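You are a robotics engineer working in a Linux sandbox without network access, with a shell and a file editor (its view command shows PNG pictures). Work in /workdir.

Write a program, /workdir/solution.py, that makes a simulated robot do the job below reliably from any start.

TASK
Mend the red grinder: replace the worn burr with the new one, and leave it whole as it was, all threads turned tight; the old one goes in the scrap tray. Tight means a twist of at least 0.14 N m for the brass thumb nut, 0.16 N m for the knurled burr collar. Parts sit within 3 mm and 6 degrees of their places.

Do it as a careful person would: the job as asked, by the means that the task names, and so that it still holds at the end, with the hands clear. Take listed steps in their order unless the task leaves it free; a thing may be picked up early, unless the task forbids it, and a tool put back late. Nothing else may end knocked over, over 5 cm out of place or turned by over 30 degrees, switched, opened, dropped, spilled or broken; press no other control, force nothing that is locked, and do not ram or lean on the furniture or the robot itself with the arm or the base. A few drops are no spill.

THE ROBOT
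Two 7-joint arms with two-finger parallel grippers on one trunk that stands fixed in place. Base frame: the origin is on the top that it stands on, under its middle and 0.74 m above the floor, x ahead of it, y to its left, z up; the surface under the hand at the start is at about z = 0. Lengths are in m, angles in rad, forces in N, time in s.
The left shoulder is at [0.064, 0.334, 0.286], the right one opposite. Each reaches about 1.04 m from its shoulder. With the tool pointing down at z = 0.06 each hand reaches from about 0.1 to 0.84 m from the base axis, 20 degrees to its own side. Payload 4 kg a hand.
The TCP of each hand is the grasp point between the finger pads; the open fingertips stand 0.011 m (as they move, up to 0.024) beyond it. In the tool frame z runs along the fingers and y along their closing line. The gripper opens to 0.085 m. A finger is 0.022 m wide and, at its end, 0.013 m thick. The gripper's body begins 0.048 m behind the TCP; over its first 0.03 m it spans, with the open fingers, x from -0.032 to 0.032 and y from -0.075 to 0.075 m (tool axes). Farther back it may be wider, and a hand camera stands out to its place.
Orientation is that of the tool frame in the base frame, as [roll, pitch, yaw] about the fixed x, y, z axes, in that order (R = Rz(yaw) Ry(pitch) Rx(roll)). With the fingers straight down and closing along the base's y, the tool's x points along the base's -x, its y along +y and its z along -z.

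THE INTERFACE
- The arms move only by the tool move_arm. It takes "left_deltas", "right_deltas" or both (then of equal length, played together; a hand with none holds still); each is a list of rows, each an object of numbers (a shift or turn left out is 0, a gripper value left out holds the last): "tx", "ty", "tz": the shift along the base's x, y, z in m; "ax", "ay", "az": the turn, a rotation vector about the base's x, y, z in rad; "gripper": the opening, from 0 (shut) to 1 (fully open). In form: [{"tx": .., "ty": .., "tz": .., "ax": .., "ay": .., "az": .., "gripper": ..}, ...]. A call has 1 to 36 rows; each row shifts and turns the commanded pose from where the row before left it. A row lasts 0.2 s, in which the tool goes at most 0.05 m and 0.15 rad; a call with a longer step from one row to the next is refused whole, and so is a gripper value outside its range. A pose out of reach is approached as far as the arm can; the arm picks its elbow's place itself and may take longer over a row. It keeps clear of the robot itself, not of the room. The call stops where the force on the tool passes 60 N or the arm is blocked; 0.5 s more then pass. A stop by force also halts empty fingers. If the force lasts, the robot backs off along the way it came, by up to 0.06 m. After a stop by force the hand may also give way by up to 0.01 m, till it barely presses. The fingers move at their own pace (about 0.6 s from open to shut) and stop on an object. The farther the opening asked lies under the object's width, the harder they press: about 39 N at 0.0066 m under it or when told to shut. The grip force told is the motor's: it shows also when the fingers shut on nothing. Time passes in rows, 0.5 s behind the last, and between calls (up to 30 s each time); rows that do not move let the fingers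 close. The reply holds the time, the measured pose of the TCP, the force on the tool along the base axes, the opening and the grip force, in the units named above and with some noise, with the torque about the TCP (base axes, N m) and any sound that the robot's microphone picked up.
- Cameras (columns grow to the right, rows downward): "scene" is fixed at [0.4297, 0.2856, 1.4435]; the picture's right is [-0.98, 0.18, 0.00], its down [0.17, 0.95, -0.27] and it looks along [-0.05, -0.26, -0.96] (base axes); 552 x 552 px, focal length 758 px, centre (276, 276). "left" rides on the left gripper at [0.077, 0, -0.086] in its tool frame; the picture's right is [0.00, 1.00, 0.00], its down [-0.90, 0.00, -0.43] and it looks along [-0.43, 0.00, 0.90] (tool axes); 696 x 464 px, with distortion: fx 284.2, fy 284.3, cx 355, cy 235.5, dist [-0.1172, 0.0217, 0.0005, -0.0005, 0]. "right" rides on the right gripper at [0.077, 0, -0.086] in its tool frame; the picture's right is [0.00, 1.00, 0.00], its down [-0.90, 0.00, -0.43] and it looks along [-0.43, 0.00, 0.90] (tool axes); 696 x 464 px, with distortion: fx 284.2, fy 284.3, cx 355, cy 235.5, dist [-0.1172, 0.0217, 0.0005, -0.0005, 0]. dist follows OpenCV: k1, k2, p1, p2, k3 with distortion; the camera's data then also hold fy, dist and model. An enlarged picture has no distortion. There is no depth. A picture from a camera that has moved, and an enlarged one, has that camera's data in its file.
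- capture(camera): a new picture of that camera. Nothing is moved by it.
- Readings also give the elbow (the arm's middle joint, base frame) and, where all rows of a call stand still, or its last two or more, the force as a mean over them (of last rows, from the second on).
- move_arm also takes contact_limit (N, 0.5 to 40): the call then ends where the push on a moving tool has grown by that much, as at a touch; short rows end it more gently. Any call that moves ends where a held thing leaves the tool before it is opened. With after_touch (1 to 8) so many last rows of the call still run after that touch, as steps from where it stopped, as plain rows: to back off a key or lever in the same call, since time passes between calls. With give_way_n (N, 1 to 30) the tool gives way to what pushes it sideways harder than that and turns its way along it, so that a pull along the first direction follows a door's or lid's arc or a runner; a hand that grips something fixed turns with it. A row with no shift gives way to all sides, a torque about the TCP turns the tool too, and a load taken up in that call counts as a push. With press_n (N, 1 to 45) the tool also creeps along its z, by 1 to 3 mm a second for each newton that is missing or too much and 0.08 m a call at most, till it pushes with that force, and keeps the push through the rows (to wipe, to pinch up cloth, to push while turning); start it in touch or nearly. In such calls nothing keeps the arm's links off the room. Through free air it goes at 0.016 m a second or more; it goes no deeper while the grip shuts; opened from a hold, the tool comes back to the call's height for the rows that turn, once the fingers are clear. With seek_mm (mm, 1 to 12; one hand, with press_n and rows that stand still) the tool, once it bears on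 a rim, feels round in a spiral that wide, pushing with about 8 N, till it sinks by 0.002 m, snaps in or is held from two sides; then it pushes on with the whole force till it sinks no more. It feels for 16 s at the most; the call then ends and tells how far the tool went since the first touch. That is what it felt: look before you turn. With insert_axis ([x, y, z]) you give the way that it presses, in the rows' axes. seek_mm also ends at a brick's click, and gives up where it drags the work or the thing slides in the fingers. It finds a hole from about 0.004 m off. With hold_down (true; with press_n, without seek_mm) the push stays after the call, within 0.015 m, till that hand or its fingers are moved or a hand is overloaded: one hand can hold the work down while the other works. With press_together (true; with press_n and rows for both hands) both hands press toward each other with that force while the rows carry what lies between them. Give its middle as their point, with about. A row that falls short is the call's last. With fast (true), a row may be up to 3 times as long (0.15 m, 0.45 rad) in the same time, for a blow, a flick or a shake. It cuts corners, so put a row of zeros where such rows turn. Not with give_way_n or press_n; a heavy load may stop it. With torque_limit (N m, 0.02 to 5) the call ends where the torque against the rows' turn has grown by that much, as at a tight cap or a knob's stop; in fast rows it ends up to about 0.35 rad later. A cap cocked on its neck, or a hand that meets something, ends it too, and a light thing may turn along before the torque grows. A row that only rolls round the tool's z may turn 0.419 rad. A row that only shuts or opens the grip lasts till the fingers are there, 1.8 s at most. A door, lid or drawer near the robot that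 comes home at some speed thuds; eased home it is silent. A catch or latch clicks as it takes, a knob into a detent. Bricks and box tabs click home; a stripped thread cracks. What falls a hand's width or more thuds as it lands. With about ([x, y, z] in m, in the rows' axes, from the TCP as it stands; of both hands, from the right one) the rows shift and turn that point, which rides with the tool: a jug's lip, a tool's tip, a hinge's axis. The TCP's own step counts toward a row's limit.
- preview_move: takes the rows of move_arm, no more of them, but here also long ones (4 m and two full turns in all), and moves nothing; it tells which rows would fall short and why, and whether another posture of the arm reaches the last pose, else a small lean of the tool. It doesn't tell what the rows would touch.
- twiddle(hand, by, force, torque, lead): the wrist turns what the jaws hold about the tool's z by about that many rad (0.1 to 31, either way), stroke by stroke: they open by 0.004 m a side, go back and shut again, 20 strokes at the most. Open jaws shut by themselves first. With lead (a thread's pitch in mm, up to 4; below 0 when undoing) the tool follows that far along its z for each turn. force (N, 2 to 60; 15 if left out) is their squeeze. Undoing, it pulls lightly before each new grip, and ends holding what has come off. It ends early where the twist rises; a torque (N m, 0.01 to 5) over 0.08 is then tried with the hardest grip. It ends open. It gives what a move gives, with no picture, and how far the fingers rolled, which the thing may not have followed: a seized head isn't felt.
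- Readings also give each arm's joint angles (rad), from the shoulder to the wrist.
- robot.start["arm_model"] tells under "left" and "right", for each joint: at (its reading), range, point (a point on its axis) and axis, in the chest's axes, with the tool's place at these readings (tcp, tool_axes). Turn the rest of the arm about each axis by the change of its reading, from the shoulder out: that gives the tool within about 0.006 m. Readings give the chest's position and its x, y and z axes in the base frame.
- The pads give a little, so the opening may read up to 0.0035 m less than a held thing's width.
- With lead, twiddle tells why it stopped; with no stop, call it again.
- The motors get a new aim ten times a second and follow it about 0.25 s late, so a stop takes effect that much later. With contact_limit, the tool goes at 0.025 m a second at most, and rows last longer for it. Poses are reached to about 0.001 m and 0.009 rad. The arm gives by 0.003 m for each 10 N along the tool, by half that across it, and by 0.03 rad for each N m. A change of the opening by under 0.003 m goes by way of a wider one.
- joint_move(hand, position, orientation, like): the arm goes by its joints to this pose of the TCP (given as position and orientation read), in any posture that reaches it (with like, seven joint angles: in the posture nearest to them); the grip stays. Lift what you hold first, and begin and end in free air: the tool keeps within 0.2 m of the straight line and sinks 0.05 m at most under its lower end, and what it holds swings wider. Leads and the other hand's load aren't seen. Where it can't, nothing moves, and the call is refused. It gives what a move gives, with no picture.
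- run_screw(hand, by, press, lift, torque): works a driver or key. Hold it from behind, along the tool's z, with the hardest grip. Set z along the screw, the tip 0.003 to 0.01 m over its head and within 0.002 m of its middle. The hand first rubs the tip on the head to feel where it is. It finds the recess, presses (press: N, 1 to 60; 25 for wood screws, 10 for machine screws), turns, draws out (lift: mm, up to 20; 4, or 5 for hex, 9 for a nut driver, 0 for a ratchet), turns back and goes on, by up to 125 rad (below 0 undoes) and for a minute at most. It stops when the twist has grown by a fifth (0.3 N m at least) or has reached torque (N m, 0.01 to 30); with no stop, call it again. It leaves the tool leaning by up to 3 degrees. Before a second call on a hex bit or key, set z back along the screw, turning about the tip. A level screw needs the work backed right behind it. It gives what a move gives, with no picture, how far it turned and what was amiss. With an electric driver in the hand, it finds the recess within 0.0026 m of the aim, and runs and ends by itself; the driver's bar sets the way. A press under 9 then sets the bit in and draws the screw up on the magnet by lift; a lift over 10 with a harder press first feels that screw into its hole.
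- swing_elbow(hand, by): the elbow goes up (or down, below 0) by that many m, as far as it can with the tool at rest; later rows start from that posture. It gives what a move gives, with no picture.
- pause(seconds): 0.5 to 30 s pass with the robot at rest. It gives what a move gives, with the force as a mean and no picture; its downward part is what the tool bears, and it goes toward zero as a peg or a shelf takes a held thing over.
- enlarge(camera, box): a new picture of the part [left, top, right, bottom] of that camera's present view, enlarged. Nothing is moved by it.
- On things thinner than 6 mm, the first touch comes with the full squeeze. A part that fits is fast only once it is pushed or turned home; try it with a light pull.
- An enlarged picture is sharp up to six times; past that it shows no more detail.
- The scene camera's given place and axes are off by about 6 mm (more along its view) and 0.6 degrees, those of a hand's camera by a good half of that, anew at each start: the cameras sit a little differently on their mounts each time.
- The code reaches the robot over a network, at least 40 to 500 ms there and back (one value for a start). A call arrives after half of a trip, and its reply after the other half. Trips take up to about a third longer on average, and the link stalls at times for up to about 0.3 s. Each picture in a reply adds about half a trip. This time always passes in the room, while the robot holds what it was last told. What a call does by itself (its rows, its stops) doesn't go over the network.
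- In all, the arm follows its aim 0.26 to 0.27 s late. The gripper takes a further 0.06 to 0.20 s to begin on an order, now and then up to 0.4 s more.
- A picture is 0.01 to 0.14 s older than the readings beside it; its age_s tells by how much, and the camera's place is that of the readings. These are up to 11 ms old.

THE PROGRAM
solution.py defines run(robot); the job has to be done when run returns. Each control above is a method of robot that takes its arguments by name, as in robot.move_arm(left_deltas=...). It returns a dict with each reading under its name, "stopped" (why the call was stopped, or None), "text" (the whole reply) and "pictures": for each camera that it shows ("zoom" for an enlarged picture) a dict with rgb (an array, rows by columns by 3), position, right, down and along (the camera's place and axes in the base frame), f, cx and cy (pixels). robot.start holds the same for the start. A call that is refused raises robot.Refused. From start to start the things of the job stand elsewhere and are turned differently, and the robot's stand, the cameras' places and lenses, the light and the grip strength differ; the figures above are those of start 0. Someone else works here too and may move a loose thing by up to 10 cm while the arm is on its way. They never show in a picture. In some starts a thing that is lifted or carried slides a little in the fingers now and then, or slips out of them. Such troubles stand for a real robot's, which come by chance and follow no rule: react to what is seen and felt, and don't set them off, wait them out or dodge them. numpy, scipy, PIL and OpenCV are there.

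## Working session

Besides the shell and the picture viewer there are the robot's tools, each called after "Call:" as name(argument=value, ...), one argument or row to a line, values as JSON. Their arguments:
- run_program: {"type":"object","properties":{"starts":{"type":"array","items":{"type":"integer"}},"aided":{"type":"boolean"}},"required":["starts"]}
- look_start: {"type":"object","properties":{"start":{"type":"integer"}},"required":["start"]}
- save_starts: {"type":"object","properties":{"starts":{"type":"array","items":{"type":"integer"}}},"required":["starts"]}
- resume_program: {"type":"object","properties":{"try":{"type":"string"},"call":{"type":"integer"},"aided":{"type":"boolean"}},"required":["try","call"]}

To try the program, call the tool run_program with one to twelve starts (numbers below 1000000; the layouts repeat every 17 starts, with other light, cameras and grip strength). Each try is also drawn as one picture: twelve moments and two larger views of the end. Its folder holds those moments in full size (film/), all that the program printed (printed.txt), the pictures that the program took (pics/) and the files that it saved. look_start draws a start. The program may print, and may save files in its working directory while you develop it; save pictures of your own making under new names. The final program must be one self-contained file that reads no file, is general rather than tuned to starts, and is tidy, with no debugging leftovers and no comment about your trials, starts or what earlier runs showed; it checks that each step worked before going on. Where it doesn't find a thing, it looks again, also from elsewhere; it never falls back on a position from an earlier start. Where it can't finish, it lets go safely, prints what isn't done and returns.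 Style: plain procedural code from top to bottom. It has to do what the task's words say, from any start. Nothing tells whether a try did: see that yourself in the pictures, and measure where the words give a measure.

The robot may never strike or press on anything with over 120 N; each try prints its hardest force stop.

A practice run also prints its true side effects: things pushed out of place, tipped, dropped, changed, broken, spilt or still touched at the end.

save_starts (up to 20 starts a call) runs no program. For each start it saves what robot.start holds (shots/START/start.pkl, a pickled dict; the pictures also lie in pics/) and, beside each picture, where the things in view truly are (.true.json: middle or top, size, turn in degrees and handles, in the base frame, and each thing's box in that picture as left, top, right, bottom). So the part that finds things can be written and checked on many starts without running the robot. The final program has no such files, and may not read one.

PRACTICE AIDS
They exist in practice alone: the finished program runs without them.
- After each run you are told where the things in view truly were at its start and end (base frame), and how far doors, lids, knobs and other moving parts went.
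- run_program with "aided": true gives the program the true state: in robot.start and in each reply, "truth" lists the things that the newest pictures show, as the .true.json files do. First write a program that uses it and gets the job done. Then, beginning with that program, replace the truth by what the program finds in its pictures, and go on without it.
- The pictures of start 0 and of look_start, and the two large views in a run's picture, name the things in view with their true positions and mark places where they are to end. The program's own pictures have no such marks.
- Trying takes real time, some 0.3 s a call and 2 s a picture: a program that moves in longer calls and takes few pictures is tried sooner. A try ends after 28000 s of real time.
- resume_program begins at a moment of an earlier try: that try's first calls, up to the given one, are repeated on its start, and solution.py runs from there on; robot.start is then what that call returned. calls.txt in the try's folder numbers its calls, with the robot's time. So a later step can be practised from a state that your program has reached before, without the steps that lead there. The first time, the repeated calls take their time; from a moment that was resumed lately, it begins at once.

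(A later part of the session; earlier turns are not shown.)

```bash
cd /workdir && sed -n 520,1000p main.py
```

```text
def see_tray(picture):
    """Note the yellow tray's place, if the picture shows it whole."""
    yellow = [seen & (tint[..., 2] > 0.6) & (tint[..., 1] < 0.7)
              for tint, seen in (overhead(picture, height) for height in (TRAY_FLOOR, TRAY_RIM))]
    for patch in patches(np.all(yellow, axis=0), 0.006):
        centre, size, degrees = cv2.minAreaRect(CELLS[patch][:, :2].astype(np.float32))
        if (np.abs(np.sort(size)[::-1] - TRAY_SIZE) < 0.015).all():
            world['tray'] = (np.r_[centre, 0], np.radians(degrees + 90 * (size[1] > size[0])))
            return True
    return False


# ---------------------------------------------------------------- what stands where

def grinder_axis():
    return world['bodies']['grinder'][1]


def base_middle():
    return grinder_axis() + BASE_AHEAD * level(world['heading'])


def on_axis(body):
    return apart(body[1], grinder_axis()) < 0.006 and body[1][2] > 0.13 and tilt(body) < 0.3


def stack():
    """The grinder and the parts that are on it."""
    return [body for name, body in world['bodies'].items() if name == 'grinder' or on_axis(body)]


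def stack_top():
    return max(span(body)[1] for body in stack())


def in_tray(point):
    return 'tray' in world and within(point, *world['tray'], TRAY_SIZE)


def floor_at(point):
    """The point of the table, the tray or the grinder's base under this one."""
    on_base = within(point, base_middle(), world['heading'], BASE_SIZE)
    return np.r_[point[:2], GRINDER_BASE if on_base else TRAY_FLOOR if in_tray(point) else 0]


def floors_near(point, reach):
    """The heights, measured from this point, of the floors within reach of it."""
    return np.unique([floor_at(point + shift)[2] for shift in grid(reach, reach / 4)]) - point[2]


def obstacles(without=None):
    """Everything in the hand's way, as upright cylinders: x, y, radius, top."""
    found = [(*middle(body)[:2], girth(body), span(body)[1])
             for name, body in world['bodies'].items() if name not in ('grinder', without)]
    if 'heading' in world:
        ahead, beside = level(world['heading']), level(world['heading'] + np.pi / 2)
        spindle_top = PARTS['grinder']['height']
        pieces = [(0, 0, 0.004, spindle_top), (0, 0, 0.023, BURR['seat']), (0.07, 0, 0.015, 0.11)]
        pieces += [(a, b, 0.03, GRINDER_TOP) for a in (-0.02, 0.02) for b in (-0.022, 0.022)]
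        pieces += [(a, b, 0.03, GRINDER_BASE) for a in np.linspace(-0.032, 0.096, 5) for b in (-0.03, 0.03)]
        found += [(*(grinder_axis() + a * ahead + b * beside)[:2], radius, top) for a, b, radius, top in pieces]
    if 'tray' in world:
        centre, angle = world['tray']
        long, short = TRAY_SIZE[0] / 2 * level(angle), TRAY_SIZE[1] / 2 * level(angle + np.pi / 2)
        found += [(*(centre + side * a + along * b)[:2], 0.003, TRAY_RIM) for a, b in ((long, short), (short, long))
                  for side in (-1, 1) for along in np.linspace(-1, 1, 9)]
    return np.array(found + world['clutter']).reshape(-1, 4)


def hand_shape(poses, openings):
    """The hand and what it holds at each pose, as upright cylinders: x, y, radius, bottom."""
    rigid = [(0, 0, -0.09, 0.045), (0.083, 0, -0.098, 0.022), (0.05, 0, -0.1, 0.02), (-0.04, 0, -0.105, 0.025)]
    rigid += [(0, 0, z, 0.05) for z in (-0.16, -0.22, -0.28, -0.33)]
    shapes = []
    for pose, tool, opening in zip(poses, attitude(poses).as_matrix(), np.broadcast_to(openings, len(poses))):
        pad, tip = opening / 2, fingertip(opening)
        half = [(0.005, pad + 0.006, tip - 0.007, 0.007), (-0.005, pad + 0.006, tip - 0.007, 0.007),
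                (0, pad + 0.009, tip - 0.026, 0.011), (0, pad + 0.016, -0.025, 0.02), (0, 0.052, -0.06, 0.025),
                (0.06, 0.03, -0.145, 0.028)]
        balls = np.vstack([rigid, half, np.multiply(half, [1, -1, 1, 1])])
        centres = pose[:3] + balls[:, :3] @ tool.T
        shapes.append(np.column_stack([centres[:, :2], balls[:, 3], centres[:, 2] - balls[:, 3]]))
        if arm['held']:
            body = held_body(pose[:3], tool)
            shapes[-1] = np.vstack([shapes[-1], (*middle(body)[:2], girth(body), span(body)[0] - SAG)])
    return np.array(shapes)


def gaps(poses, opening, without=None):
    """Sideways and upward gaps, for each pose, piece of the hand and obstacle."""
    hand, things = hand_shape(poses, opening)[:, :, None].astype(np.float32), obstacles(without).astype(np.float32)
    return apart(hand, things) - hand[..., 2] - things[:, 2], hand[..., 3] - things[:, 3]


def rise_needed(poses, opening):
    """How far each pose has to be raised for the hand to be well clear of everything."""
    sideways, upward = gaps(poses, opening)
    return np.where(sideways < 0.02, 0.015 - upward, 0).max((1, 2), initial=0)


def crowding(poses, opening, without=None):
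    """For each pose, how hemmed in the hand is, and its narrowest gap."""
    room = np.maximum(*gaps(poses, opening, without)).min(2, initial=1)
    return np.linalg.norm(np.maximum(0.03 - room, 0), axis=1), room.min(1)


# ---------------------------------------------------------------- moving the arm

def note(reply):
    arm.update(reply=reply, at=np.array(reply['right_position']),
               tool=Rotation.from_euler('xyz', reply['right_orientation']))


def aim(position, tool):
    """Record where the arm is aimed. The last joint tells which whole turn the yaw is in."""
    closing, fingers = tool.apply([[0, 1, 0], [0, 0, 1]])
    yaw = np.arctan2(-closing[0], closing[1])
    yaw += 2 * np.pi * round((arm['reply']['right_joint angles'][6] - 2.2 - yaw) / (2 * np.pi))
    arm.update(aim=np.r_[position, yaw, np.arctan2(-fingers @ level(yaw), -fingers[2])], aim_tool=tool)


def row(shift=(0, 0, 0), turn=(0, 0, 0)):
    return dict(zip(('tx', 'ty', 'tz', 'ax', 'ay', 'az'), map(float, (*shift, *turn))))


def send(rows, **options):
    """Play rows; true if they ran to their end and the hand arrived."""
    note(arm['robot'].move_arm(right_deltas=rows, **options))
    position, tool = arm['aim'][:3], arm['aim_tool']
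    for one in rows:
        position = position + [one.get(key, 0) for key in ('tx', 'ty', 'tz')]
        tool = Rotation.from_rotvec([one.get(key, 0) for key in ('ax', 'ay', 'az')]) * tool
    arrived = (not arm['reply']['stopped'] and 'press_n' not in options
               and np.linalg.norm(position - arm['at']) < 0.015 and (tool * arm['tool'].inv()).magnitude() < 0.15)
    aim(*((position, tool) if arrived else (arm['at'], arm['tool'])))
    if arm['held'] and arm['reply']['right_opening'] < PARTS[arm['held'][0]]['radius']:
        world['lost'], arm['held'] = arm['at'], None
        raise Slipped
    return arrived


def rows_through(poses, step, turn_step=0.14):
    rows, last, last_tool = [], arm['aim'], arm['aim_tool']
    for pose in poses:
        count = 1 + int(max(np.linalg.norm((pose - last)[:3]) / step, np.linalg.norm((pose - last)[3:]) / turn_step))
        for between in np.linspace(last, pose, count + 1)[1:]:
            tool = attitude(between)
            turn = (tool * last_tool.inv()).as_rotvec()
            pieces = 1 + int(np.linalg.norm(turn) / (1.05 * turn_step))
            rows += [row((between - last)[:3] / pieces, turn / pieces)] * pieces
            last, last_tool = between, tool
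    return rows


def move(*poses, step=0.045, **options):
    """Go through the poses. A leaning hand draws the elbow down, so it goes in short stages."""
    rows = rows_through(poses, step)
    stage = 5 if not options and any(abs(pose[4]) > 0.1 for pose in (arm['aim'], *poses)) else 36
    for i in range(0, len(rows), stage):
        if not send(rows[i:i + stage], **options):
            return False
        if not options and arm['reply']['right_elbow'][2] < ELBOW_LOW:
            note(arm['robot'].swing_elbow(hand='right', by=0.2))
    return True


def feel(pose, step=0.005, limit=6):
    """Go to a pose slowly; false if the hand touched something first."""
    return move(pose, step=step, contact_limit=limit)


def settle(pose, tolerance=0.0006):
    """Take out what the give in the joints leaves of the way."""
    for _ in range(4):
        error = pose[:3] - arm['at']
        touching = np.linalg.norm(arm['reply']['right_force']) > 8
        if touching or np.linalg.norm(error * [1, 1, 0.6]) < tolerance or np.linalg.norm(error) > 0.015:
            return
        send([row(0.7 * error), {}])
        arm['aim'][:3] -= 0.7 * error


def set_opening(opening):
    send([dict(gripper=float(min(opening / FULL_OPENING, 1))), {}])


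def level_over(height):
    """The present pose without its lean, and at least this high."""
    return np.r_[arm['aim'][:2], max(arm['aim'][2], height), arm['aim'][3], 0]


def reachable(pose):
    rows = rows_through([level_over(0.2), np.r_[pose[:2], max(pose[2], 0.2), pose[3:]], pose], 0.2, 0.6)
    return 'fall short' not in arm['robot'].preview_move(right_deltas=rows)['text']


def go_up():
    """Take the hand straight up, clear of everything."""
    if arm['aim'][2] < HIGH + 0.02:
        move(raised(arm['aim'], 0.05), level_over(HIGH + 0.07))


def go_home():
    """Rise, and bring the arm into a posture that leaves the wrist free to roll both ways."""
    go_up()
    try:
        note(arm['robot'].joint_move(hand='right', position=HOME[:3].tolist(), like=HOME_POSTURE,
                                     orientation=attitude(HOME).as_euler('xyz').tolist()))
        aim(arm['at'], arm['tool'])
    except arm['robot'].Refused:
        move(HOME)


def travel(pose, without=None):
    """Go to a pose, no higher than it takes to pass over everything; false if it is out of reach."""
    for attempt in range(2):
        start, opening = arm['aim'], arm['reply']['right_opening']
        count = 2 + int(max(apart(pose, start) / 0.035, np.linalg.norm((pose - start)[3:]) / 0.135))
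        path = np.linspace(start, pose, count)
        if apart(pose, start) > 0.015 or np.linalg.norm((pose - start)[3:]) > 0.15:
            lowest = hand_shape(path, opening)[..., 3].min(1) + SAG * bool(arm['held'])
            rise = np.maximum(rise_needed(path, opening), 0.075 - lowest)
            ramps = path[:, 2] + rise - 0.04 * np.abs(np.arange(count) - np.arange(count)[:, None])
            path[:, 2] = ramps.max(1)
        narrow = crowding(pose[None], opening, without)[1][0] < 0.008
        if move(*path) and feel(pose) if narrow else move(*path, pose):
            settle(pose, 0.002)
            return True
        if not attempt:
            go_home()
    return False


def go(pose, without=None):
    if not travel(pose, without):
        raise Stuck(f'the hand could not get to {np.round(pose[:3], 2)}')


# ---------------------------------------------------------------- finding things

def viewpoints(near):
    """Poses high over the table from which all of it can be seen, the nearest first."""
    spots = CELLS[::80, ::80][world['table'][::80, ::80]]
    spots = spots[(np.abs(apart(spots, arm['shoulder']) - 0.47) < 0.25) & (spots[:, 0] > 0.15)]
    spots = [near, near, *spots[np.argsort(apart(spots, near))]]
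    return [np.r_[spot[:2], HIGH + 0.03, (-3.9, -0.9)[i % 2], 0] for i, spot in enumerate(spots)]


def near_views(point, radius):
    """Two poses within reach from which the camera sees a ball from close by and from different sides."""
    poses = np.array([np.r_[(point + aside * level(yaw))[:2], point[2] + 0.12, yaw, 0]
                      for aside in (0, 0.08) for yaw in YAWS])
    poses[:, 2] += rise_needed(poses, FULL_OPENING)
    eyes, things = poses[:, :3] + attitude(poses).apply(camera['offset']), obstacles()
    rays = np.linspace(point, eyes, 12)[2:, :, None]
    blocked = (apart(rays, things) < things[:, 2] + radius / 2) & (rays[..., 2] < things[:, 3])
    cost = poses[:, 2] + apart(poses, point) + 0.03 * blocked.any(2).sum(0) + 0.002 * np.abs(poses[:, 3] - YAW_EASY)
    yaws = []
    for pose in poses[np.argsort(cost)]:
        if len(yaws) < 2 and all(abs(pose[3] - yaw) > 1.4 for yaw in yaws) and reachable(pose):
            yaws.append(pose[3])
            yield pose


def put_stack_at(point):
    for name, foot, axis in stack():
        world['bodies'][name] = (name, np.r_[point[:2], foot[2]], axis)


def see_axis(reach):
    """Measure the grinder's axis from where the hand is; true if it was within reach."""
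    picture = zoom(grinder_axis() + (GRINDER_TOP + stack_top()) / 2 * UP, 0.05 + reach)
    held = [held_body(picture['tcp'], picture['tool'])] if arm['held'] else []
    bodies, score = locate([picture], [stack()], held, STANDING if camera['mount'].any() else MOUNTING, reach)
    if score > 0.4:
        put_stack_at(bodies[0][1])
    return score > 0.4


def find_grinder():
    """Look over the table for red things until one of them is the grinder."""
    for pose in [HOME, *viewpoints(HOME[:3])[2:]]:
        if not travel(np.r_[pose[:2], HOME[2], pose[3:]]):
            continue
        tint, seen = overhead(capture(), 0.11)
        red = morph(seen & (tint[..., 1] > 0.45) & (tint[..., 2] < 0.4), cv2.MORPH_CLOSE, 0.04)
        for patch in patches(red, 0.001)[:3]:
            put_stack_at(CELLS[patch].mean(0))
            if see_axis(0.06):
                return
    raise Stuck('the grinder was not found')


def over_grinder(height, yaw):
    """Bring the hand over the grinder and measure its axis anew; false if a held part hangs askew."""
    for _ in range(4):
        go(np.r_[grinder_axis()[:2], height, yaw, 0])
        if arm['held'] and not see_held():
            return False
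        if not see_axis(0.01):
            find_grinder()
        elif apart(arm['at'], grinder_axis()) < 0.006:
            return True
    raise Stuck('the grinder does not show clearly')


def calibrate():
    """Find how the camera sits on the hand, from several views of the grinder; true if they agree."""
    views, places, readings = [], [], []
    world['lookouts'] = []
    for yaw, height, aside in ((-0.8, LOOKOUT, 0), (-0.8, 0.285, 0), (-2.35, 0.3, 0.05), (-2.35, LOOKOUT, 0),
                               (-3.9, 0.285, 0), (-3.9, LOOKOUT, 0)):
        go(np.r_[(grinder_axis() + aside * level(yaw + np.pi / 2))[:2], height, yaw, 0])
        send([{}])
        picture = zoom(grinder_axis() + 0.22 * UP, 0.065)
        places.append(np.hstack([arm['tool'].as_matrix(), np.eye(3)[:, :2]]))
        readings.append(picture['position'] - arm['at'])
        bodies, score = locate([picture], [stack()], [], MOUNTING, 0.025, np.arange(-0.012, 0.013, 0.003))
        if score > FOUND:
            points, pixels, normal = trace(picture, *outline(picture, bodies), 0.0006)
            upright = Rotation.align_vectors(UP, bodies[0][2])[0]
            views.append((picture, upright.apply(points - bodies[0][1]), pixels, normal))
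        if height == LOOKOUT:
            world['lookouts'].append((arm['aim'], capture()))
    if len(views) < 4:
        return False
    fit = np.linalg.lstsq(np.vstack(places), np.concatenate(readings), rcond=None)[0]
    camera.update(offset=fit[:3], bias=np.r_[fit[3:], 0])

    def misses_of(unknowns):
        foot = grinder_axis() + np.r_[unknowns[6:], 0]
        return np.concatenate([misses(placed(picture, unknowns[:6]), foot + points, pixels, normal)
                               for picture, points, pixels, normal in views])

    fit = adjust(misses_of, np.zeros(8), np.r_[MOUNTING, 0.01, 0.01], rounds=25)
    if np.median(np.abs(misses_of(fit))) > 0.0003:
        return False
    camera['mount'] = fit[:6]
    world['lookouts'] = [(pose, placed(picture, fit[:6])) for pose, picture in world['lookouts']]
    put_stack_at(grinder_axis() + np.r_[fit[6:], 0])
    return True


def map_table(pictures):
    """Note the table, the grinder's heading, and as clutter all else that stands on the table."""
    table = np.any([bare_table(picture) for picture in pictures], axis=0)
    covered = cv2.distanceTransform((~table).astype(np.uint8), cv2.DIST_L2, 3).clip(0, 0.015 / CELL)
    near = apart(CELLS, grinder_axis()) < 0.15
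    world['heading'] = max(np.radians(np.arange(0, 360, 3)), key=lambda heading: covered[near][
        within(CELLS[near], grinder_axis() + BASE_AHEAD * level(heading), heading, BASE_SIZE)].sum())
    hull = np.zeros(table.shape, np.uint8)
    cv2.fillConvexPoly(hull, cv2.convexHull(cv2.findNonZero(table.astype(np.uint8))), 1)
    known = within(CELLS, base_middle(), world['heading'], BASE_SIZE + 0.06)
    known |= within(CELLS, *world['tray'], TRAY_SIZE + 0.05) | (apart(CELLS, world['bodies']['new burr'][1]) < 0.045)
    world['table'] = table | known & (hull > 0)
    clutter = morph(morph(hull, cv2.MORPH_ERODE, 0.02) & ~world['table'], cv2.MORPH_OPEN, 0.005)
    fringe = CELLS[clutter & ~morph(clutter, cv2.MORPH_ERODE, 0.003)]
    world['clutter'] = [(x, y, 0.005, 0.28) for x, y in np.unique(np.round(fringe[:, :2] / 0.015), axis=0) * 0.015]


def find_tray(near):
    for pose in viewpoints(near):
        if travel(pose) and see_tray(capture()):
            return
    raise Stuck('the scrap tray was not found')


def neighbours(point):
    return [body for body in world['bodies'].values() if apart(body[1], point) < 0.15]


def close_up(name, point, reach):
    """An enlarged picture of a part that may rest near this point, without the edges of known parts."""
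    part = PARTS[name]
    picture = zoom(point + part['height'] / 2 * UP, reach + np.hypot(part['radius'], part['height'] / 2))
    return unexplained(picture, neighbours(point))


def examine(name, point, reach):
    """Go and look for a part near a point of the table; from two sides unless it plainly stands there."""
    radius, others = PARTS[name]['radius'], neighbours(point)
    pictures, guesses, floors, score = [], rest_poses(name, point), floors_near(point, reach + radius), 0
    for pose in near_views(point + radius * UP, radius):
        if travel(pose):
            pictures.append(close_up(name, point, reach))
            (body,), score = locate(pictures, guesses, others, RESTING, reach, floors)
            if score < FAINT or score > PLAIN and tilt(body) < 0.07 and len(floors) == 1:
                break
            guesses.append([body])
    if len(pictures) > 1 and score < PLAIN:
        (propped,), better = locate(pictures, propped_poses(name, point), others, PROPPED, reach,
                                    np.arange(floors.min(), floors.max() + 0.013, 0.006))
        if better > max(score + 0.1, FOUND):
            body, score = propped, better
    return body if score > FOUND and any(right_colour(picture, body) for picture in pictures) else None


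def examine_axis(name):
    """Look from over the grinder; give the part if it is on the axis."""
    part = PARTS[name]
    guess = (name, grinder_axis() + part['seat'] * UP, UP)
    picture = zoom(middle(guess) + 0.015 * UP, part['radius'] + 0.025)
    (body,), score = locate([picture], [[guess]], stack(), SLIDING, 0.002, np.arange(-0.002, 0.036, 0.001))
    return body if score > FOUND and right_colour(picture, body) else None


def examine_top(name):
    """Look from two sides for a part that lies anyhow on top of the grinder."""
    point, pictures = grinder_axis() + max(GRINDER_TOP - 0.003, stack_top() - 0.05) * UP, []
    for yaw in sorted((-3.4, -1.4), key=lambda yaw: abs(yaw - arm['aim'][3])):
        go(np.r_[point[:2], stack_top() + PARTS[name]['height'] + 0.06, yaw, 0])
        pictures.append(close_up(name, point + 0.02 * UP, 0.045))
    (body,), score = locate(pictures, propped_poses(name, point), stack(), PROPPED, 0.042, np.arange(0, 0.052, 0.006))
    return body if score > FOUND + 0.05 and any(right_colour(picture, body) for picture in pictures) else None


def changed_places(name):
    """Go back to the lookouts; give the points of the table where something new has appeared."""
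    radius, edges, views = PARTS[name]['radius'], np.zeros(CELLS.shape[:2]), np.zeros(CELLS.shape[:2])
    set_opening(FULL_OPENING)
    for pose, before in world['lookouts']:
        if travel(pose):
            now = capture()
            see_tray(now)
            new, free = new_edges(before, now, 0.6 * radius)
            edges, views = edges + new, views + free
    return peaks(edges / np.maximum(views, 1), 0.7 * radius, 2 * radius, 0.1)


def glimpses(name, poses):
    """The bodies that look like this part from each of these high poses."""
    reach = 0.012 + PARTS[name]['radius']
    for pose in poses:
        for point in likely_places(capture(), name)[:4] if travel(pose) else ():
            picture = close_up(name, point, reach)
            (body,), score = locate([picture], rest_poses(name, point), neighbours(point), RESTING, reach)
            if score > FOUND and right_colour(picture, body):
                yield body


def search(name):
    """Look for a lost part: on the grinder, where the table has changed, and then all over."""
    body = apart(world['lost'], grinder_axis()) < 0.12 and examine_top(name)
    if body:
        return body
    reach = 0.015 + PARTS[name]['radius']
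    places = [(point, reach) for point in changed_places(name)[:7]]
    places += [(world['tray'][0], 0.055), (grinder_axis() + 0.085 * level(world['heading']), 0.05)]
    glimpsed = ((middle(body), 0.02) for body in glimpses(name, viewpoints(world['lost'])))
    for point, reach in chain(places, glimpsed):
        body = examine(name, floor_at(point), reach)
        if body:
            return body
    raise Stuck(f'the {name} was not found')


def find(name):
    """Look for a part where it was last, then everywhere; note and give its body."""
    last = world['bodies'].get(name)
    if last and on_axis(last):
        over_grinder(stack_top() + 0.045, np.clip(arm['aim'][3], YAW_LOW, YAW_HIGH))
    if last:
        world['lost'] = middle(world['bodies'].pop(name))
    else:
        set_opening(FULL_OPENING)
    if last and span(last)[0] < 0.1:
        body = examine(name, floor_at(world['lost']), 0.02)
    elif apart(world['lost'], grinder_axis()) < 0.12:
        if not (last and on_axis(last)):
            go(np.r_[grinder_axis()[:2], stack_top() + PARTS[name]['height'] + 0.06, arm['aim'][3], 0])
        body = examine_axis(name)
    else:
        body = None
    world['bodies'][name] = body or search(name)
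    return world['bodies'][name]


def survey():
    """Find the grinder, the tray and the new burr, calibrate the camera and map the table."""
```

```bash
cd /workdir && sed -n 1000,1450p main.py
```

```text
    """Find the grinder, the tray and the new burr, calibrate the camera and map the table."""
    for _ in range(3):
        find_grinder()
        if calibrate():
            break
    else:
        raise Stuck('the camera could not be calibrated on the grinder')
    go(LEFT_LOOKOUT)
    world['lookouts'].append((LEFT_LOOKOUT, capture()))
    pictures = [picture for _, picture in world['lookouts']]
    world['table'] = morph(np.any([bare_table(picture) for picture in pictures], axis=0), cv2.MORPH_CLOSE, 0.03)
    if not any(see_tray(picture) for picture in pictures[::-1]):
        find_tray(LEFT_LOOKOUT)
    for burr in glimpses('new burr', [LEFT_LOOKOUT, *viewpoints(HOME)]):
        world['bodies']['new burr'] = burr
        return map_table(pictures)
    raise Stuck('the new burr was not found')


# ---------------------------------------------------------------- gripping and setting down

def held_body(position, tool):
    name, foot, axis = arm['held']
    return name, position + tool @ foot, tool @ axis


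def hold(body, position, tool):
    name, foot, axis = body
    arm['held'] = (name, (foot - position) @ tool, axis @ tool)
    world['bodies'].pop(name, None)


def see_held():
    """Measure how the part sits in the fingers; give its body, or None if it sits askew."""
    guess = held_body(arm['at'], arm['tool'].as_matrix())
    part = PARTS[guess[0]]
    picture = zoom(guess[1] + 0.8 * part['height'] * UP, part['radius'] + 0.015)
    (body,), score = locate([picture], [[guess]], stack(), SLIDING, 0.003, np.arange(-SAG, 0.012, 0.001))
    if score < FOUND or tilt(body) > 0.07:
        return None
    hold(body, picture['tcp'], picture['tool'])
    return body


def wide_enough(width):
    return np.minimum(width + 0.016, FULL_OPENING)


def breadth(body, yaw):
    """How wide a body is between fingers at this yaw."""
    return np.ptp(span(body, level(yaw + np.pi / 2)))


def tips_below(width, lean):
    """How far the lowest corner of the fingers is under the TCP."""
    return fingertip(width) * np.cos(lean) + 0.011 * abs(np.sin(lean))


def grip_pose(body, yaw, lean=0.0, aside=0.0):
    """The pose that has a part's waist, or else its two ends, between the pads, with the tips off the floor."""
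    name, foot, axis = body
    part, pose = PARTS[name], np.array([0, 0, 0, yaw, lean])
    closing, fingers = attitude(pose).apply([[0, 1, 0], [0, 0, 1]])
    point = foot + part['waist'][int(axis @ fingers < 0)] * axis
    if abs(axis @ closing) > 0.7:
        point = middle(body) - part['radius'] / 6 * fingers
    pose[:3] = point + (np.mean(span(body, closing)) - point @ closing) * closing - 0.01 * fingers + aside * level(yaw)
    spare = 0.002 if lean or name == 'nut' or tilt(body) > 0.07 else 0.0004
    lowest = span(body)[0] + spare + tips_below(breadth(body, yaw), lean)
    pose[:3] -= np.clip((lowest - pose[2]) / np.cos(lean), 0, fingertip(breadth(body, yaw)) - 0.015) * fingers
    pose[2] = max(pose[2], lowest)
    return pose


def yaws_along(heading):
    """The yaws within the wrist's range at which the hand leans along a heading."""
    yaw = (heading - YAW_LOW) % (2 * np.pi) + YAW_LOW
    return [yaw] if yaw < YAW_HIGH + 0.2 else []


def righting_lean(axis, lean):
    """For a part with this axis in the tool's frame: a lean that stands it up or lays it down, or None."""
    leans = np.r_[lean, np.linspace(LEANS[0], LEANS[-1], 44)]
    tilts = np.arccos(np.clip(attitude(np.outer(leans, [0, 0, 0, 0, 1])).apply(axis)[:, 2], -1, 1))
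    return leans[tilts.argmin()] if tilts.min() < 0.55 or tilts[0] - tilts.min() > 1.4 else None


def choose_grip(body):
    """The yaw, lean and offset at which to take a loose part.

    A standing part is best taken from straight above. A fallen one is best taken with the hand
    leaning toward its top: set down with the opposite lean, it makes a quarter turn. Where the
    hand has no room for that, any other grip will do to move the part into the open.
    """
    name, _, axis = body
    heading = np.arctan2(axis[1], axis[0])
    quarters = np.arange(0, 4, 1 if abs(axis[2]) < 0.7 else 2) * np.pi / 2
    yaws = YAWS if abs(axis[2]) > 0.98 else [yaw for turn in quarters for yaw in yaws_along(heading + turn)]
    grips = np.array([(yaw, lean, aside) for yaw in yaws for lean in LEANS for aside in (0, -0.005, 0.005)])
    poses = np.array([grip_pose(body, *grip) for grip in grips])
    widths = np.array([breadth(body, yaw) for yaw in grips[:, 0]])
    if name == 'worn burr' or tilt(body) < 0.07:
        direct = grips[:, 1] == 0
    else:
        direct = [righting_lean(attitude(pose).inv().apply(axis), pose[4]) is not None for pose in poses]
    cost, gap = crowding(poses, wide_enough(widths), without=name)
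    cost += 20 * np.maximum(0.003 - np.minimum(gap, crowding(poses, 0.7 * widths, without=name)[1]), 0)
    cost += 0.06 * ~(direct & (grips[:, 2] == 0)) + np.abs(grips - [YAW_EASY, 0, 0]) @ [0.002, 0.004, 2]
    for failed in world['failed']:
        cost += 0.2 * np.exp(-(((poses - failed) / [0.03, 0.03, 0.03, 0.5, 0.3]) ** 2).sum(1))
    for i in np.argsort(cost)[:90]:
        if reachable(poses[i]):
            return grips[i]
    raise Stuck(f'the {name} is out of reach')


def close_on(body, pose):
    """Come down round a part and shut the fingers; true if they are as far apart as it is wide."""
    if feel(pose):
        settle(pose)
    elif arm['at'][2] > pose[2] + 0.004:
        return False
    set_opening(0)
    width = breadth(body, pose[3])
    return 0.7 * width - 0.002 < arm['reply']['right_opening'] < width + 0.004


def back_off():
    """Loosen the grip and rise."""
    if arm['reply']['right_grasp_force'] > 5:
        set_opening(wide_enough(arm['reply']['right_opening']))
    move(raised(arm['aim'], 0.06))


def pick(body):
    """Take a loose part, after a last look from close by. A grip that fails is noted."""
    grip, start = choose_grip(body), arm['aim']
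    pose = grip_pose(body, *grip)
    set_opening(wide_enough(breadth(body, pose[3])))
    if travel(raised(pose, np.ptp(span(body)) + 0.02), without=body[0]):
        (body,), score = locate([zoom(middle(body), girth(body) + 0.02)], [[body]], [], RESTING, 0.008)
        pose = grip_pose(body, *grip)
        if score > FAINT + 0.05 and feel(np.r_[pose[:2], arm['aim'][2], pose[3:]]) and close_on(body, pose):
            hold(body, arm['at'], arm['tool'].as_matrix())
            if not feel(raised(arm['aim'], 0.02), limit=10):
                let_go()
        else:
            back_off()
    if not arm['held']:
        world['failed'].append(pose)
    if pose[4]:  # a leaning hand may be in a corner: it leaves the way it came
        travel(raised(start, 0.08))


def placing(point, yaw, lean=0.0):
    """The pose at which the held part, or else the fingers, just touch a floor at this point."""
    pose = np.array([0, 0, 0, yaw, lean])
    body = held_body(pose[:3], attitude(pose).as_matrix())
    pose[:2] = point[:2] - middle(body)[:2]
    pose[2] = point[2] + max(-span(body)[0], tips_below(arm['reply']['right_opening'], lean))
    return pose


def let_go():
    body = held_body(arm['at'], arm['tool'].as_matrix())
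    arm['held'], world['bodies'][body[0]] = None, body
    back_off()


def set_down(pose):
    go(raised(pose, SAG + 0.015))
    feel(raised(pose, -0.006), step=0.002, limit=3)
    let_go()


def free_spot(leans):
    """A point of bare table off the ways to the other things, and a yaw, with room at these leans."""
    name = arm['held'][0]
    inland = cv2.distanceTransform(world['table'].astype(np.uint8), cv2.DIST_L2, 3)[::8, ::8] * CELL
    spots, inland = CELLS[::8, ::8][inland > 0.05], inland[inland > 0.05]
    things = obstacles()
    room = np.minimum((apart(spots[:, None], things) - things[:, 2]).min(1), inland - 0.02) - PARTS[name]['radius']
    strain = np.maximum(np.abs(apart(spots, arm['shoulder']) - 0.42) - 0.18, 0)
    strain += np.maximum(0.2 - np.linalg.norm(spots, axis=1), 0)
    ends = [world['tray'][0]] + [body[1] for body in world['bodies'].values() if span(body)[0] < 0.1]
    ways = unit((np.array(ends) - grinder_axis())[:, :2])
    in_the_way = np.maximum(unit((spots - grinder_axis())[:, :2]) @ ways.T - 0.8, 0).max(1)
    merit = np.minimum(room, 0.07) - strain - 0.1 * apart(spots, grinder_axis()) - 0.1 * in_the_way
    best = np.argsort(-merit)[:60]
    choices = [(spots[i], yaw) for i in best for yaw in YAWS]
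    cost = 0.002 * np.abs(np.tile(YAWS, len(best)) - YAW_EASY) - np.repeat(merit[best], len(YAWS))
    for lean in leans:
        poses = np.array([placing(spot, yaw, lean) for spot, yaw in choices])
        wrists = poses[:, :3] + attitude(poses).apply([0, 0, -0.31])
        cost += crowding(poses, wide_enough(arm['reply']['right_opening']))[0]
        cost += 0.3 * np.maximum(0.3 - apart(wrists, arm['shoulder']), 0)
    refused = []
    for i in np.argsort(cost):
        spot, yaw = choices[i]
        if all(apart(spot, other) > 0.05 or abs(yaw - turn) > 0.5 for other, turn in refused):
            if all(reachable(placing(spot, yaw, lean)) for lean in leans):
                return spot, yaw
            refused.append((spot, yaw))
    raise Stuck(f'there is no room to set the {name} down')


def park():
    """Set the held part down in the open, as near to standing as the wrist can bring it."""
    axis, lean = arm['held'][2], arm['aim'][4]
    righting = righting_lean(axis, lean)
    lean = lean if righting is None else righting
    stands = attitude(np.r_[0, 0, 0, 0, lean]).apply(axis)[2] > 0.85
    set_down(placing(*free_spot([lean] if stands else LEANS[[0, -1]]), lean))


def scrap():
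    """Set the held burr down in the tray."""
    for _ in range(4):
        centre, angle = world['tray']
        yaws = yaws_along(angle + np.pi / 2) + yaws_along(angle - np.pi / 2)
        poses = np.array([placing(centre + TRAY_FLOOR * UP, yaw) for yaw in yaws])
        cost = crowding(poses, wide_enough(2 * BURR['radius']))[0] + 0.002 * np.abs(poses[:, 3] - YAW_EASY)
        pose = poses[cost.argmin()]
        go(raised(pose, 0.16))
        if not see_tray(capture()):
            find_tray(centre)
        elif apart(world['tray'][0], centre) < 0.015:
            return set_down(pose)
    raise Stuck('the scrap tray does not stay in one place')


# ---------------------------------------------------------------- taking off and fitting

def turn_rows(name, step, count):
    """Rows that roll the hand and follow the part's thread; a step above zero undoes it."""
    return [row(step * PARTS[name]['lead'] * UP, step * UP)] * count


def regrip(name, height, yaw):
    """Let go of a part on the axis, roll the wrist to a yaw and grip again."""
    roll = yaw - arm['aim'][3]
    count = 1 + int(abs(roll) / 0.41)
    opening = (2 * PARTS[name]['radius'] + 0.014) / FULL_OPENING
    send([row((height - arm['aim'][2]) * UP), dict(gripper=opening), *[row(turn=roll / count * UP)] * count, {}])
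    settle(np.r_[grinder_axis()[:2], height])
    set_opening(0)


def comes_free():
    """Pull lightly; true if the gripped part follows and lifts off its thread."""
    for _ in range(2):
        send([row(0.00125 * UP)] * 2 + [{}] * 3)
        if arm['reply']['right_mean force'][2] < -4.5:
            return False
    return feel(raised(arm['aim'], 0.01), step=0.002, limit=8)


def unscrew(name, height):
    """Undo the part gripped at this height, stroke by stroke; true once it comes free.

    At its start a thread jams rather than lets go, and would drag the grinder round:
    hence the pull before each stroke, and the limit on the twist.
    """
    part = PARTS[name]
    turned = 0.0
    for _ in range(int(part['thread'] / 4) + 8):
        if comes_free():
            return True
        regrip(name, height + min(turned, part['thread']) * part['lead'], YAW_LOW)
        send([row(0.0005 * UP)] + turn_rows(name, 0.41, 10), torque_limit=0.55)
        turned += arm['aim'][3] - YAW_LOW
    return False


def take_off(body):
    """Unscrew a part if it has a thread, and lift it clear of the grinder."""
    name, foot, _ = body
    part = PARTS[name]
    foot = np.r_[grinder_axis()[:2], foot[2] if foot[2] > part['seat'] + 0.0025 else part['seat']]
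    body = (name, foot, UP)
    pose = grip_pose(body, YAW_LOW if part['thread'] else YAW_EASY)
    set_opening(wide_enough(2 * part['radius']))
    go(np.r_[pose[:2], arm['aim'][2], pose[3:]], without=name)
    if not close_on(body, pose) or part['thread'] and not unscrew(name, pose[2]):
        back_off()
        return
    hold(body, pose[:3], arm['tool'].as_matrix())
    if not feel(np.r_[arm['aim'][:2], pose[2] + stack_top() + 0.015 - foot[2], arm['aim'][3:]], limit=10):
        let_go()


def seat(name):
    """Lower the held part onto its place, or onto the start of its thread; true if it is there."""
    part = PARTS[name]
    yaw = YAW_HIGH if part['thread'] else YAW_EASY
    rest = part['seat'] + part['thread'] * part['lead']
    for _ in range(3):
        if not over_grinder(placing(stack_top() * UP, yaw)[2] + SAG + 0.01, yaw):
            return False
        foot = held_body(arm['at'], arm['tool'].as_matrix())[1]
        pose = np.r_[arm['at'] + grinder_axis() + (part['entry'] + 0.003) * UP - foot, yaw, 0]
        if feel(pose):
            settle(pose)
        feel(raised(arm['aim'], rest - part['entry'] - 0.008), step=0.0015, limit=4)
        body = see_held()
        if body and body[1][2] > rest + 0.0018:
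            send([{}] * 3, press_n=6, seek_mm=4)
            body = see_held()
        if body and abs(body[1][2] - rest) < 0.002 and on_axis(body):
            return True
        if not feel(raised(arm['aim'], stack_top() + 0.015 - rest), limit=10):
            return True
    return False


def screw_down(name):
    """Turn a part down its thread and tighten it; true if it got tight at the thread's end."""
    part = PARTS[name]
    arm['held'], world['bodies'][name] = None, (name, grinder_axis() + part['seat'] * UP, UP)
    home = grip_pose(world['bodies'][name], YAW_HIGH)[2]
    turned, twists, tight = 0.0, None, False
    while turned < part['thread'] + 8 and not tight:
        left = part['thread'] - turned
        if arm['aim'][3] < YAW_LOW + 0.1:
            regrip(name, home + max(left, 0) * part['lead'], YAW_HIGH)
        start = arm['aim'][3]
        room = start - YAW_LOW
        if twists is None:
            step, way = (0.4, min(room, left - 1.5)) if left > 2 else (0.08, min(room, 2.8))
            count = int(np.ceil(way / step))
            if not send(turn_rows(name, -way / count, count), torque_limit=0.2):
                twists = []
        else:
            send(turn_rows(name, -0.02, 1))
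            twists.append(arm['reply']['right_ft_torque'][2])
            tight = (len(twists) > 1 and twists[-1] > TIGHT and twists[-2] + twists[-1] > 2 * TIGHT_ENOUGH
                     or len(twists) > 25 and np.mean(twists[-10:]) > TIGHT_ENOUGH)
            if len(twists) > 4 and np.mean(twists[-4:]) < 0.08:
                twists = None
        turned += max(start - arm['aim'][3], 0.02)
    back_off()
    return tight and turned > part['thread'] - 4


def put_away(body):
    if body[0] == 'worn burr':
        return in_tray(middle(body)) and span(body)[0] < 0.015
    return tilt(body) < 0.07 and span(body)[0] < 0.003


def held_straight():
    """Whether the held part is upright and in the middle of the fingers."""
    _, foot, axis = arm['held']
    return axis[2] < -0.997 and abs(foot[0]) < 0.003


def remove(name):
    """Take a part off the grinder, and see it standing on the table or, if worn, lying in the tray."""
    for _ in range(TRIES):
        try:
            body = find(name)
            if put_away(body):
                return
            take_off(body) if on_axis(body) else pick(body)
            if arm['held']:
                scrap() if name == 'worn burr' else park()
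        except Slipped:
            print(f'The {name} slipped out of the fingers.')
    raise Stuck(f'the {name} could not be taken off and put away')


def fit(name):
    """Put a part on the grinder, tighten it if it has a thread, and see that it sits right."""
    part, fast = PARTS[name], False
    for _ in range(TRIES):
        try:
            body = find(name)
            seated = on_axis(body) and abs(body[1][2] - part['seat']) < 0.0028 and tilt(body) < 0.07
            if seated and (fast or not part['thread']):
                world['bodies'][name] = (name, grinder_axis() + part['seat'] * UP, UP)
                return
            fast = False
            take_off(body) if on_axis(body) else pick(body)
            if not arm['held']:
                continue
            if not (held_straight() and seat(name)):
                park()
            elif part['thread']:
                fast = screw_down(name)
            else:
                let_go()
        except Slipped:
            print(f'The {name} slipped out of the fingers.')
    raise Stuck(f'the {name} could not be fitted')


# ---------------------------------------------------------------- the job

def begin(robot):
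    """Take stock of the robot, and move the left arm out of the way."""
    start = robot.start
    lens = start['pictures']['right']
    for record in (arm, camera, world):
        record.clear()
    note(start)
    aim(arm['at'], arm['tool'])
    arm.update(robot=robot, held=None,
               shoulder=np.add(start['chest position'], start['arm_model']['right']['point'][0]))
    camera.update(lens=lens, mount=np.zeros(6), bias=np.zeros(3),
                  offset=arm['tool'].inv().apply(lens['position'] - arm['at']),
                  axes=arm['tool'].inv().as_matrix() @ given_axes(lens))
    assembled = ('grinder', 'worn burr', 'nut', 'collar', 'funnel')
    world.update(bodies={name: (name, np.r_[HOME[:2], PARTS[name]['seat']], UP) for name in assembled},
                 table=apart(CELLS, np.array([0.25, -0.1])) < 0.3, clutter=[], failed=[])
    way = LEFT_REST - start['left_position']
    count = 1 + int(np.linalg.norm(way) / 0.045)
    note(robot.move_arm(left_deltas=[row(way / count)] * count))
    go_home()


def withdraw():
    """Set down whatever is still held, and take the open hand up and away."""
    try:
        if arm['held']:
            park()
    except (Slipped, Stuck, arm['robot'].Refused):
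        if arm['held']:
            feel(raised(arm['aim'], -arm['aim'][2]), limit=3)
    arm['held'] = None
    set_opening(FULL_OPENING)
    go_up()


def run(robot):
    steps = [('take off the', remove, name) for name in ('funnel', 'collar', 'nut', 'worn burr')]
    steps += [('fit the', fit, name) for name in ('new burr', 'nut', 'collar', 'funnel')]
    steps += [('check the', remove, 'worn burr')]
    try:
        begin(robot)
        survey()
        while steps:
            _, action, name = steps[0]
            action(name)
            steps.pop(0)
        print('The grinder is mended, and the worn burr is in the scrap tray.')
    except (Stuck, robot.Refused) as reason:
        print(f'Stopped: {reason}. Not done:', ', '.join(f'{words} {name}' for words, _, name in steps))
    withdraw()
```

```bash
cd /workdir && cat ed.py && cat dev.py && cat build.sh && cat lg.sh && ls runs | tail -14 && cat runs/022_start40/out.txt | head -60
```

```text
import re
class Ed:
    def __init__(s,f='main.py'): s.f=f; s.s=open(f).read()
    def rep(s,a,b,n=1):
        assert s.s.count(a)>=1,a
        assert n==0 or s.s.count(a)==n,(a,s.s.count(a))
        s.s=s.s.replace(a,b)
    def fn(s,name,new):
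        m=re.search(r'^def '+name+r'\(.*?(?=^def |^# ---|\Z)',s.s,re.S|re.M); assert m,name
        s.s=s.s[:m.start()]+(new.strip('\n')+'\n\n\n' if new else '')+s.s[m.end():]
    def save(s): open(s.f,'w').write(s.s.rstrip('\n')+'\n')


# ======== development hooks ========
import sys, time, pickle, traceback
_LOG=[]; _T0=time.time(); _S=dict(truth={},minelbow=9,depth=0,n={})
_FULL={'funnel':'bean funnel','collar':'knurled burr collar','nut':'brass thumb nut','new burr':'new burr','worn burr':'worn burr'}
def _f(v):
    if isinstance(v,np.ndarray): v=v.astype(float)
    if isinstance(v,tuple) and len(v)==3 and isinstance(v[0],str): return f"<{v[0]} {np.round(v[1]*1000,1).tolist()} t{np.degrees(tilt(v)):.0f}>"
    if isinstance(v,np.ndarray): return str(np.round(v,3).tolist())
    if isinstance(v,(float,np.floating)): return f'{v:.3f}'
    if isinstance(v,dict): return '{}'
    if isinstance(v,(list,tuple)): return '['+','.join(_f(x) for x in v[:3])+']'
    return str(v)
def _p(*a): print(f"{_S.get('calls',0):4d} {arm['reply']['time_s'] if 'reply' in arm else 0:6.1f}",' '*_S['depth'],*a,flush=True)
def _wrap(name):
    fn=globals()[name]
    def w(*a,**k):
        _p('>',name,*map(_f,a)); _S['depth']+=1
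        try: r=fn(*a,**k)
        finally: _S['depth']-=1
        if r is not None: _p('<',name,_f(r))
        return r
    globals()[name]=w
for _n in 'remove fit find search examine examine_top changed_places choose_grip take_off unscrew seat screw_down pick park scrap free_spot go_home find_grinder find_tray calibrate withdraw'.split(): _wrap(_n)
_locate=locate
def locate(pictures,guesses,others,slack,reach,heights=(0,)):
    t=time.process_time(); bodies,score=_locate(pictures,guesses,others,slack,reach,heights)
    b=bodies[0]; s=''; tr=_S['truth'].get(_FULL.get(b[0]))
    if tr: s=f"err {np.round(1000*(middle(b)-tr['centre']),1).tolist()} t{tr['tilt']}"
    for p in pictures: _LOG[p['idx']].setdefault('fits',[]).append((bodies,others,score))
    _p(f"  {sys._getframe(1).f_code.co_name} #{len(_LOG)-1} {score:.2f}",_f(b),s,f'{time.process_time()-t:.1f}s')
    return bodies,score
_develop=develop
def develop(picture):
    p=_develop(picture); p['idx']=len(_LOG); _LOG.append({k:v for k,v in p.items() if k not in('gx','gy','ways')}); _LOG[-1].update(rgb=cv2.imencode('.png',p['rgb'])[1],truth=dict(_S['truth']),call=_S['calls'],tag=_S.get('tag'),bodies=dict(world['bodies'])); return p
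_right_colour=right_colour
def right_colour(picture,body):
    r=_right_colour(picture,body)
    if not r: _p('  colour wrong',body[0])
    return r
class _Robot:
    def __init__(s,r): s.r=r; s.start=r.start; s.Refused=r.Refused
    def __getattr__(s,n):
        def call(**k):
            _S['calls']=_S.get('calls',0)+1
            if n=='move_arm' and 'right_deltas' in k: k=_sabotage(s.r,k)
            r=getattr(s.r,n)(**k)
            for t in r.get('truth',[]): _S['truth'][t['name']]=t
            if 'right_elbow' in r: _S['minelbow']=min(_S['minelbow'],r['right_elbow'][2])
            if n=='preview_move':
                if 'short' in r['text']: _p('  preview',r['text'][28:110])
            elif n=='swing_elbow': _p('  swing e',r['right_elbow'],r['right_position'],r['stopped'])
            elif n in('move_arm','joint_move'):
                extra=[l[:140] for l in r['text'].split('\n') if not l.startswith(('left_','right_','chest','time_s')) and 'joints allow' not in l and 'head pan' not in l and l.strip()]
                who=sys._getframe(1)
                while who.f_code.co_name in('send','move','<genexpr>','feel'): who=who.f_back
                who=who.f_code.co_name
                if extra or r['right_elbow'][2]<0.45 or who in('screw_down','comes_free','close_on','seat','unscrew'): _p(' ',who,r['right_position'],'F',r.get('right_mean force',r['right_force']),'M',r['right_ft_torque'][2],'o',r['right_opening'],'j7',r['right_joint angles'][6],'e',r['right_elbow'][2],*extra)
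            return r
        return call
_PLAN=dict(p=0.0,most=3,nudge=0.0)
def _sabotage(r,k):
    if 'rng' not in _S: _S['rng']=np.random.default_rng(int(r.start['pictures']['scene']['rgb'].sum())+_PLAN.get('seed',0)); _S['drops']=[]
    f=sys._getframe(2); names=[]
    while f: names.append(f.f_code.co_name); f=f.f_back
    rows=k['right_deltas']; rng=_S['rng']
    if arm['held'] and 'travel' in names and 'feel' not in names and len(rows)>3 and len(_S['drops'])<_PLAN['most'] and (abs(arm['aim'][4])<0.1):
        name=arm['held'][0]
        if _S['drops'].count(name)<_PLAN.get('each',1) and rng.random()<_PLAN['p']*_PLAN.get('w',{}).get(name,1):
            i=int(rng.integers(0,len(rows)-1)); _S['drops'].append(name)
            a=r.move_arm(right_deltas=rows[:i]+[dict(rows[i],gripper=1.0),rows[i+1]]); _S['calls']+=1
            print('DROP',name,'at',a['right_position'],'call',_S['calls'])
            r.move_arm(right_deltas=[{},{},{}]); _S['calls']+=1
            aim(np.array(a['right_position']),Rotation.from_euler('xyz',a['right_orientation']))
            rows.clear()
            return dict(right_deltas=[dict(gripper=0.0),{}])
    return k
_run=run
def run(robot):
    out=sys.stdout; sys.stdout=open('out.txt','w')
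    try: _run(_Robot(robot))
    except Exception: traceback.print_exc(file=sys.stdout)
    _p('END minelbow',_S['minelbow'],'wall',int(time.time()-_T0),'mount',_f(camera['mount']*1000),'bias',_f(camera['bias']*1000),_f(camera['offset']*1000),'heading',np.degrees(world.get('heading',0)))
    pickle.dump(dict(log=_LOG,world=dict(world,lookouts=[(a,b['idx']) for a,b in world.get('lookouts',[])]),camera=camera),open('log2.pkl','wb')); sys.stdout.close(); sys.stdout=out
    L=open('out.txt').read().split('\n'); print('\n'.join([l for l in L if l.startswith(('The ','Stopped','Traceback','DROP'))]+[x[:200] for x in L[-3:-1]]))
#!/bin/bash
# usage: build.sh "<python dict update for _PLAN>"
cd /workdir; cat main.py dev.py > solution.py; echo "_PLAN.update($1)" >> solution.py; python3 -c "import solution"
#!/bin/bash
# lg.sh folder fromcall tocall
awk -v a=$2 -v b=$3 '{ if ($1+0>=a && $1+0<=b) p=1; else if ($1 ~ /^[0-9]+$/) p=0; if (p) print }' $1/out.txt | grep -vE "comes_free|screw_down \[|unscrew \[| < find|> find|< search|< examine|> choose_grip|> free_spot|> examine |  preview" | sed -E 's/ +/ /g; s/the commanded pose.*//; s/hardest press.*//; s/stops so far.*//; s/stopped in row ([0-9]+) \(right hand\): the force on the tool changed by as much as was asked;/TOUCH\1/; s/^ ([0-9]+) [0-9.]+ /\1 /; s/ M [-0-9.]+//; s/ j7 [-0-9.]+//; s/ [0-9.]+s$//' | cut -c1-${4:-150}
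020_start36
021_start0
022_start29
022_start31
022_start37
022_start38
022_start39
022_start40
022_start41
022_start42
022_start43
022_start44
022_start45
022_start46
   1    2.6  > go_home
   2    7.8  > find_grinder
   5    9.2     see_axis #1 0.13 <grinder [285.7, -361.3, 1.5] t0>  1.1s
   6    9.2     see_axis #2 0.66 <grinder [344.3, -80.5, 3.3] t0>  1.8s
   6    9.2  > calibrate
  10   18.6     calibrate #3 0.71 <grinder [339.5, -81.6, 2.8] t0>  1.8s
  14   24.7     calibrate #5 0.73 <grinder [340.2, -82.1, 2.8] t0>  1.4s
  17   31.3     calibrate #6 0.74 <grinder [347.3, -84.5, 2.6] t0>  1.2s
  20   36.0     calibrate #7 0.75 <grinder [347.4, -84.3, 2.4] t0>  1.2s
  24   42.9     calibrate #9 0.68 <grinder [344.2, -92.0, 2.7] t0>  1.2s
  28   48.9     calibrate #10 0.73 <grinder [344.7, -91.8, 2.5] t0>  1.3s
  29   48.9  < calibrate True
  34   58.8    glimpses #14 0.80 <new burr [261.4, 46.2, 0.0] t0> err [0.4, 0.1, 0.0] t0 0.8s
  34   58.8  > remove funnel
  34   58.8   > find funnel
  36   64.6      see_axis #15 0.73 <grinder [342.7, -86.7, -0.0] t0>  0.5s
  37   64.6      examine_axis #16 0.90 <funnel [342.7, -86.7, 195.0] t0> err [-0.3, 0.3, -0.0] t0 0.2s
  37   64.6   < find <funnel [342.7, -86.7, 195.0] t0>
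  37   64.6   > take_off <funnel [342.7, -86.7, 195.0] t0>
  40   70.2      close_on [0.3421, -0.0867, 0.2412] F [0.3, -0.5, 0.7] M -0.02 o 0.0762 j7 -0.014 e 0.6972
  44   79.7   > park
  44   79.7    > free_spot [-0.000]
  45   79.7    < free_spot [[0.47, -0.2, 0.0],-2.400]
  47   83.5      set_down [0.47, -0.1992, 0.0481] F [0.7, 0.6, 0.6] M 0.02 o 0.0599 j7 0.424 e 0.6173 stopped in row 24 (right hand): the force on the tool changed by as much as was asked; the commanded pose now lies on the row's line, as far
  49   92.0   > find funnel
  49   92.0    > examine funnel [0.47, -0.199, 0.0] 0.020
  52   93.6       examine #17 0.84 <funnel [470.5, -198.6, 0.0] t0> err [0.5, 0.3, 0.0] t0 2.4s
  52   93.6    < examine <funnel [470.5, -198.6, 0.0] t0>
  52   93.6   < find <funnel [470.5, -198.6, 0.0] t0>
  52   93.6  > remove collar
  52   93.6   > find collar
  54   99.1      see_axis #18 0.69 <grinder [343.1, -86.6, -0.2] t0>  0.4s
  55   99.1      examine_axis #19 0.79 <collar [343.0, -86.6, 139.7] t0> err [-0.0, 0.3, -0.3] t0 0.2s
  55   99.1   < find <collar [343.0, -86.6, 139.7] t0>
  55   99.1   > take_off <collar [343.0, -86.6, 139.7] t0>
  58  106.5      close_on [0.3421, -0.0857, 0.1947] F [-0.1, 0.2, -0.2] M 0.03 o 0.0757 j7 -2.159 e 0.687
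  61  114.4    > unscrew collar 0.195
  62  114.4       comes_free [0.343, -0.0865, 0.195] F [0.86, 0.72, -5.78] M 0.02 o 0.0592 j7 -2.155 e 0.687
  66  121.4       unscrew [0.3432, -0.0869, 0.1961] F [-0.1, -2.3, -0.7] M 0.03 o 0.0592 j7 0.775 e 0.4905
  67  126.2       comes_free [0.3432, -0.0869, 0.1961] F [-0.03, 0.19, -6.23] M 0.04 o 0.0592 j7 0.775 e 0.4894
  72  136.4       unscrew [0.3429, -0.0868, 0.1965] F [-4.3, -3.6, -2.4] M -0.05 o 0.0597 j7 0.881 e 0.5434
  73  140.3       comes_free [0.3429, -0.0868, 0.1965] F [-3.31, -1.86, -9.19] M -0.02 o 0.0597 j7 0.887 e 0.5386
  79  151.8       unscrew [0.3431, -0.0869, 0.1987] F [-3.2, -0.7, -3.8] M 0.01 o 0.0601 j7 1.026 e 0.5903
  80  155.7       comes_free [0.3431, -0.0869, 0.1987] F [-2.36, -1.31, -5.52] M 0.04 o 0.0601 j7 1.028 e 0.5903
  84  165.1       unscrew [0.3436, -0.0869, 0.1999] F [-1.7, 1.3, -2.4] M 0.0 o 0.0596 j7 1.176 e 0.626
  85  168.9       comes_free [0.3436, -0.0862, 0.2018] F [-0.64, -0.81, -2.14] M -0.03 o 0.0596 j7 1.18 e 0.6261
  86  170.7       comes_free [0.3435, -0.0864, 0.2034] F [0.2, -0.17, -1.97] M -0.04 o 0.0596 j7 1.182 e 0.6305
  87  172.5       comes_free [0.3433, -0.0865, 0.2146] F [-0.1, -0.8, -2.5] M 0.03 o 0.0596 j7 1.199 e 0.6332
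  87  174.5    < unscrew True
  88  177.3   > park
  88  177.3    > free_spot [-0.000]
  89  177.3    < free_spot [[0.35, -0.26, 0.0],-2.400]
DROP collar at [0.3471, -0.1608, 0.2398] call 91
The collar slipped out of the fingers.
  92  183.9   > find collar
  95  187.7      examine_axis #20 0.11 <collar [341.9, -88.2, 147.7] t1> err [10.5, 313.5, 147.7] t0 0.3s
  95  187.7    > search collar
  95  187.7     > examine_top collar
  99  194.6        examine_top #22 0.17 <collar [356.5, -100.0, 206.5] t113> err [4.9, 323.4, 160.5] t0 23.2s
  99  194.6     > changed_places collar
```

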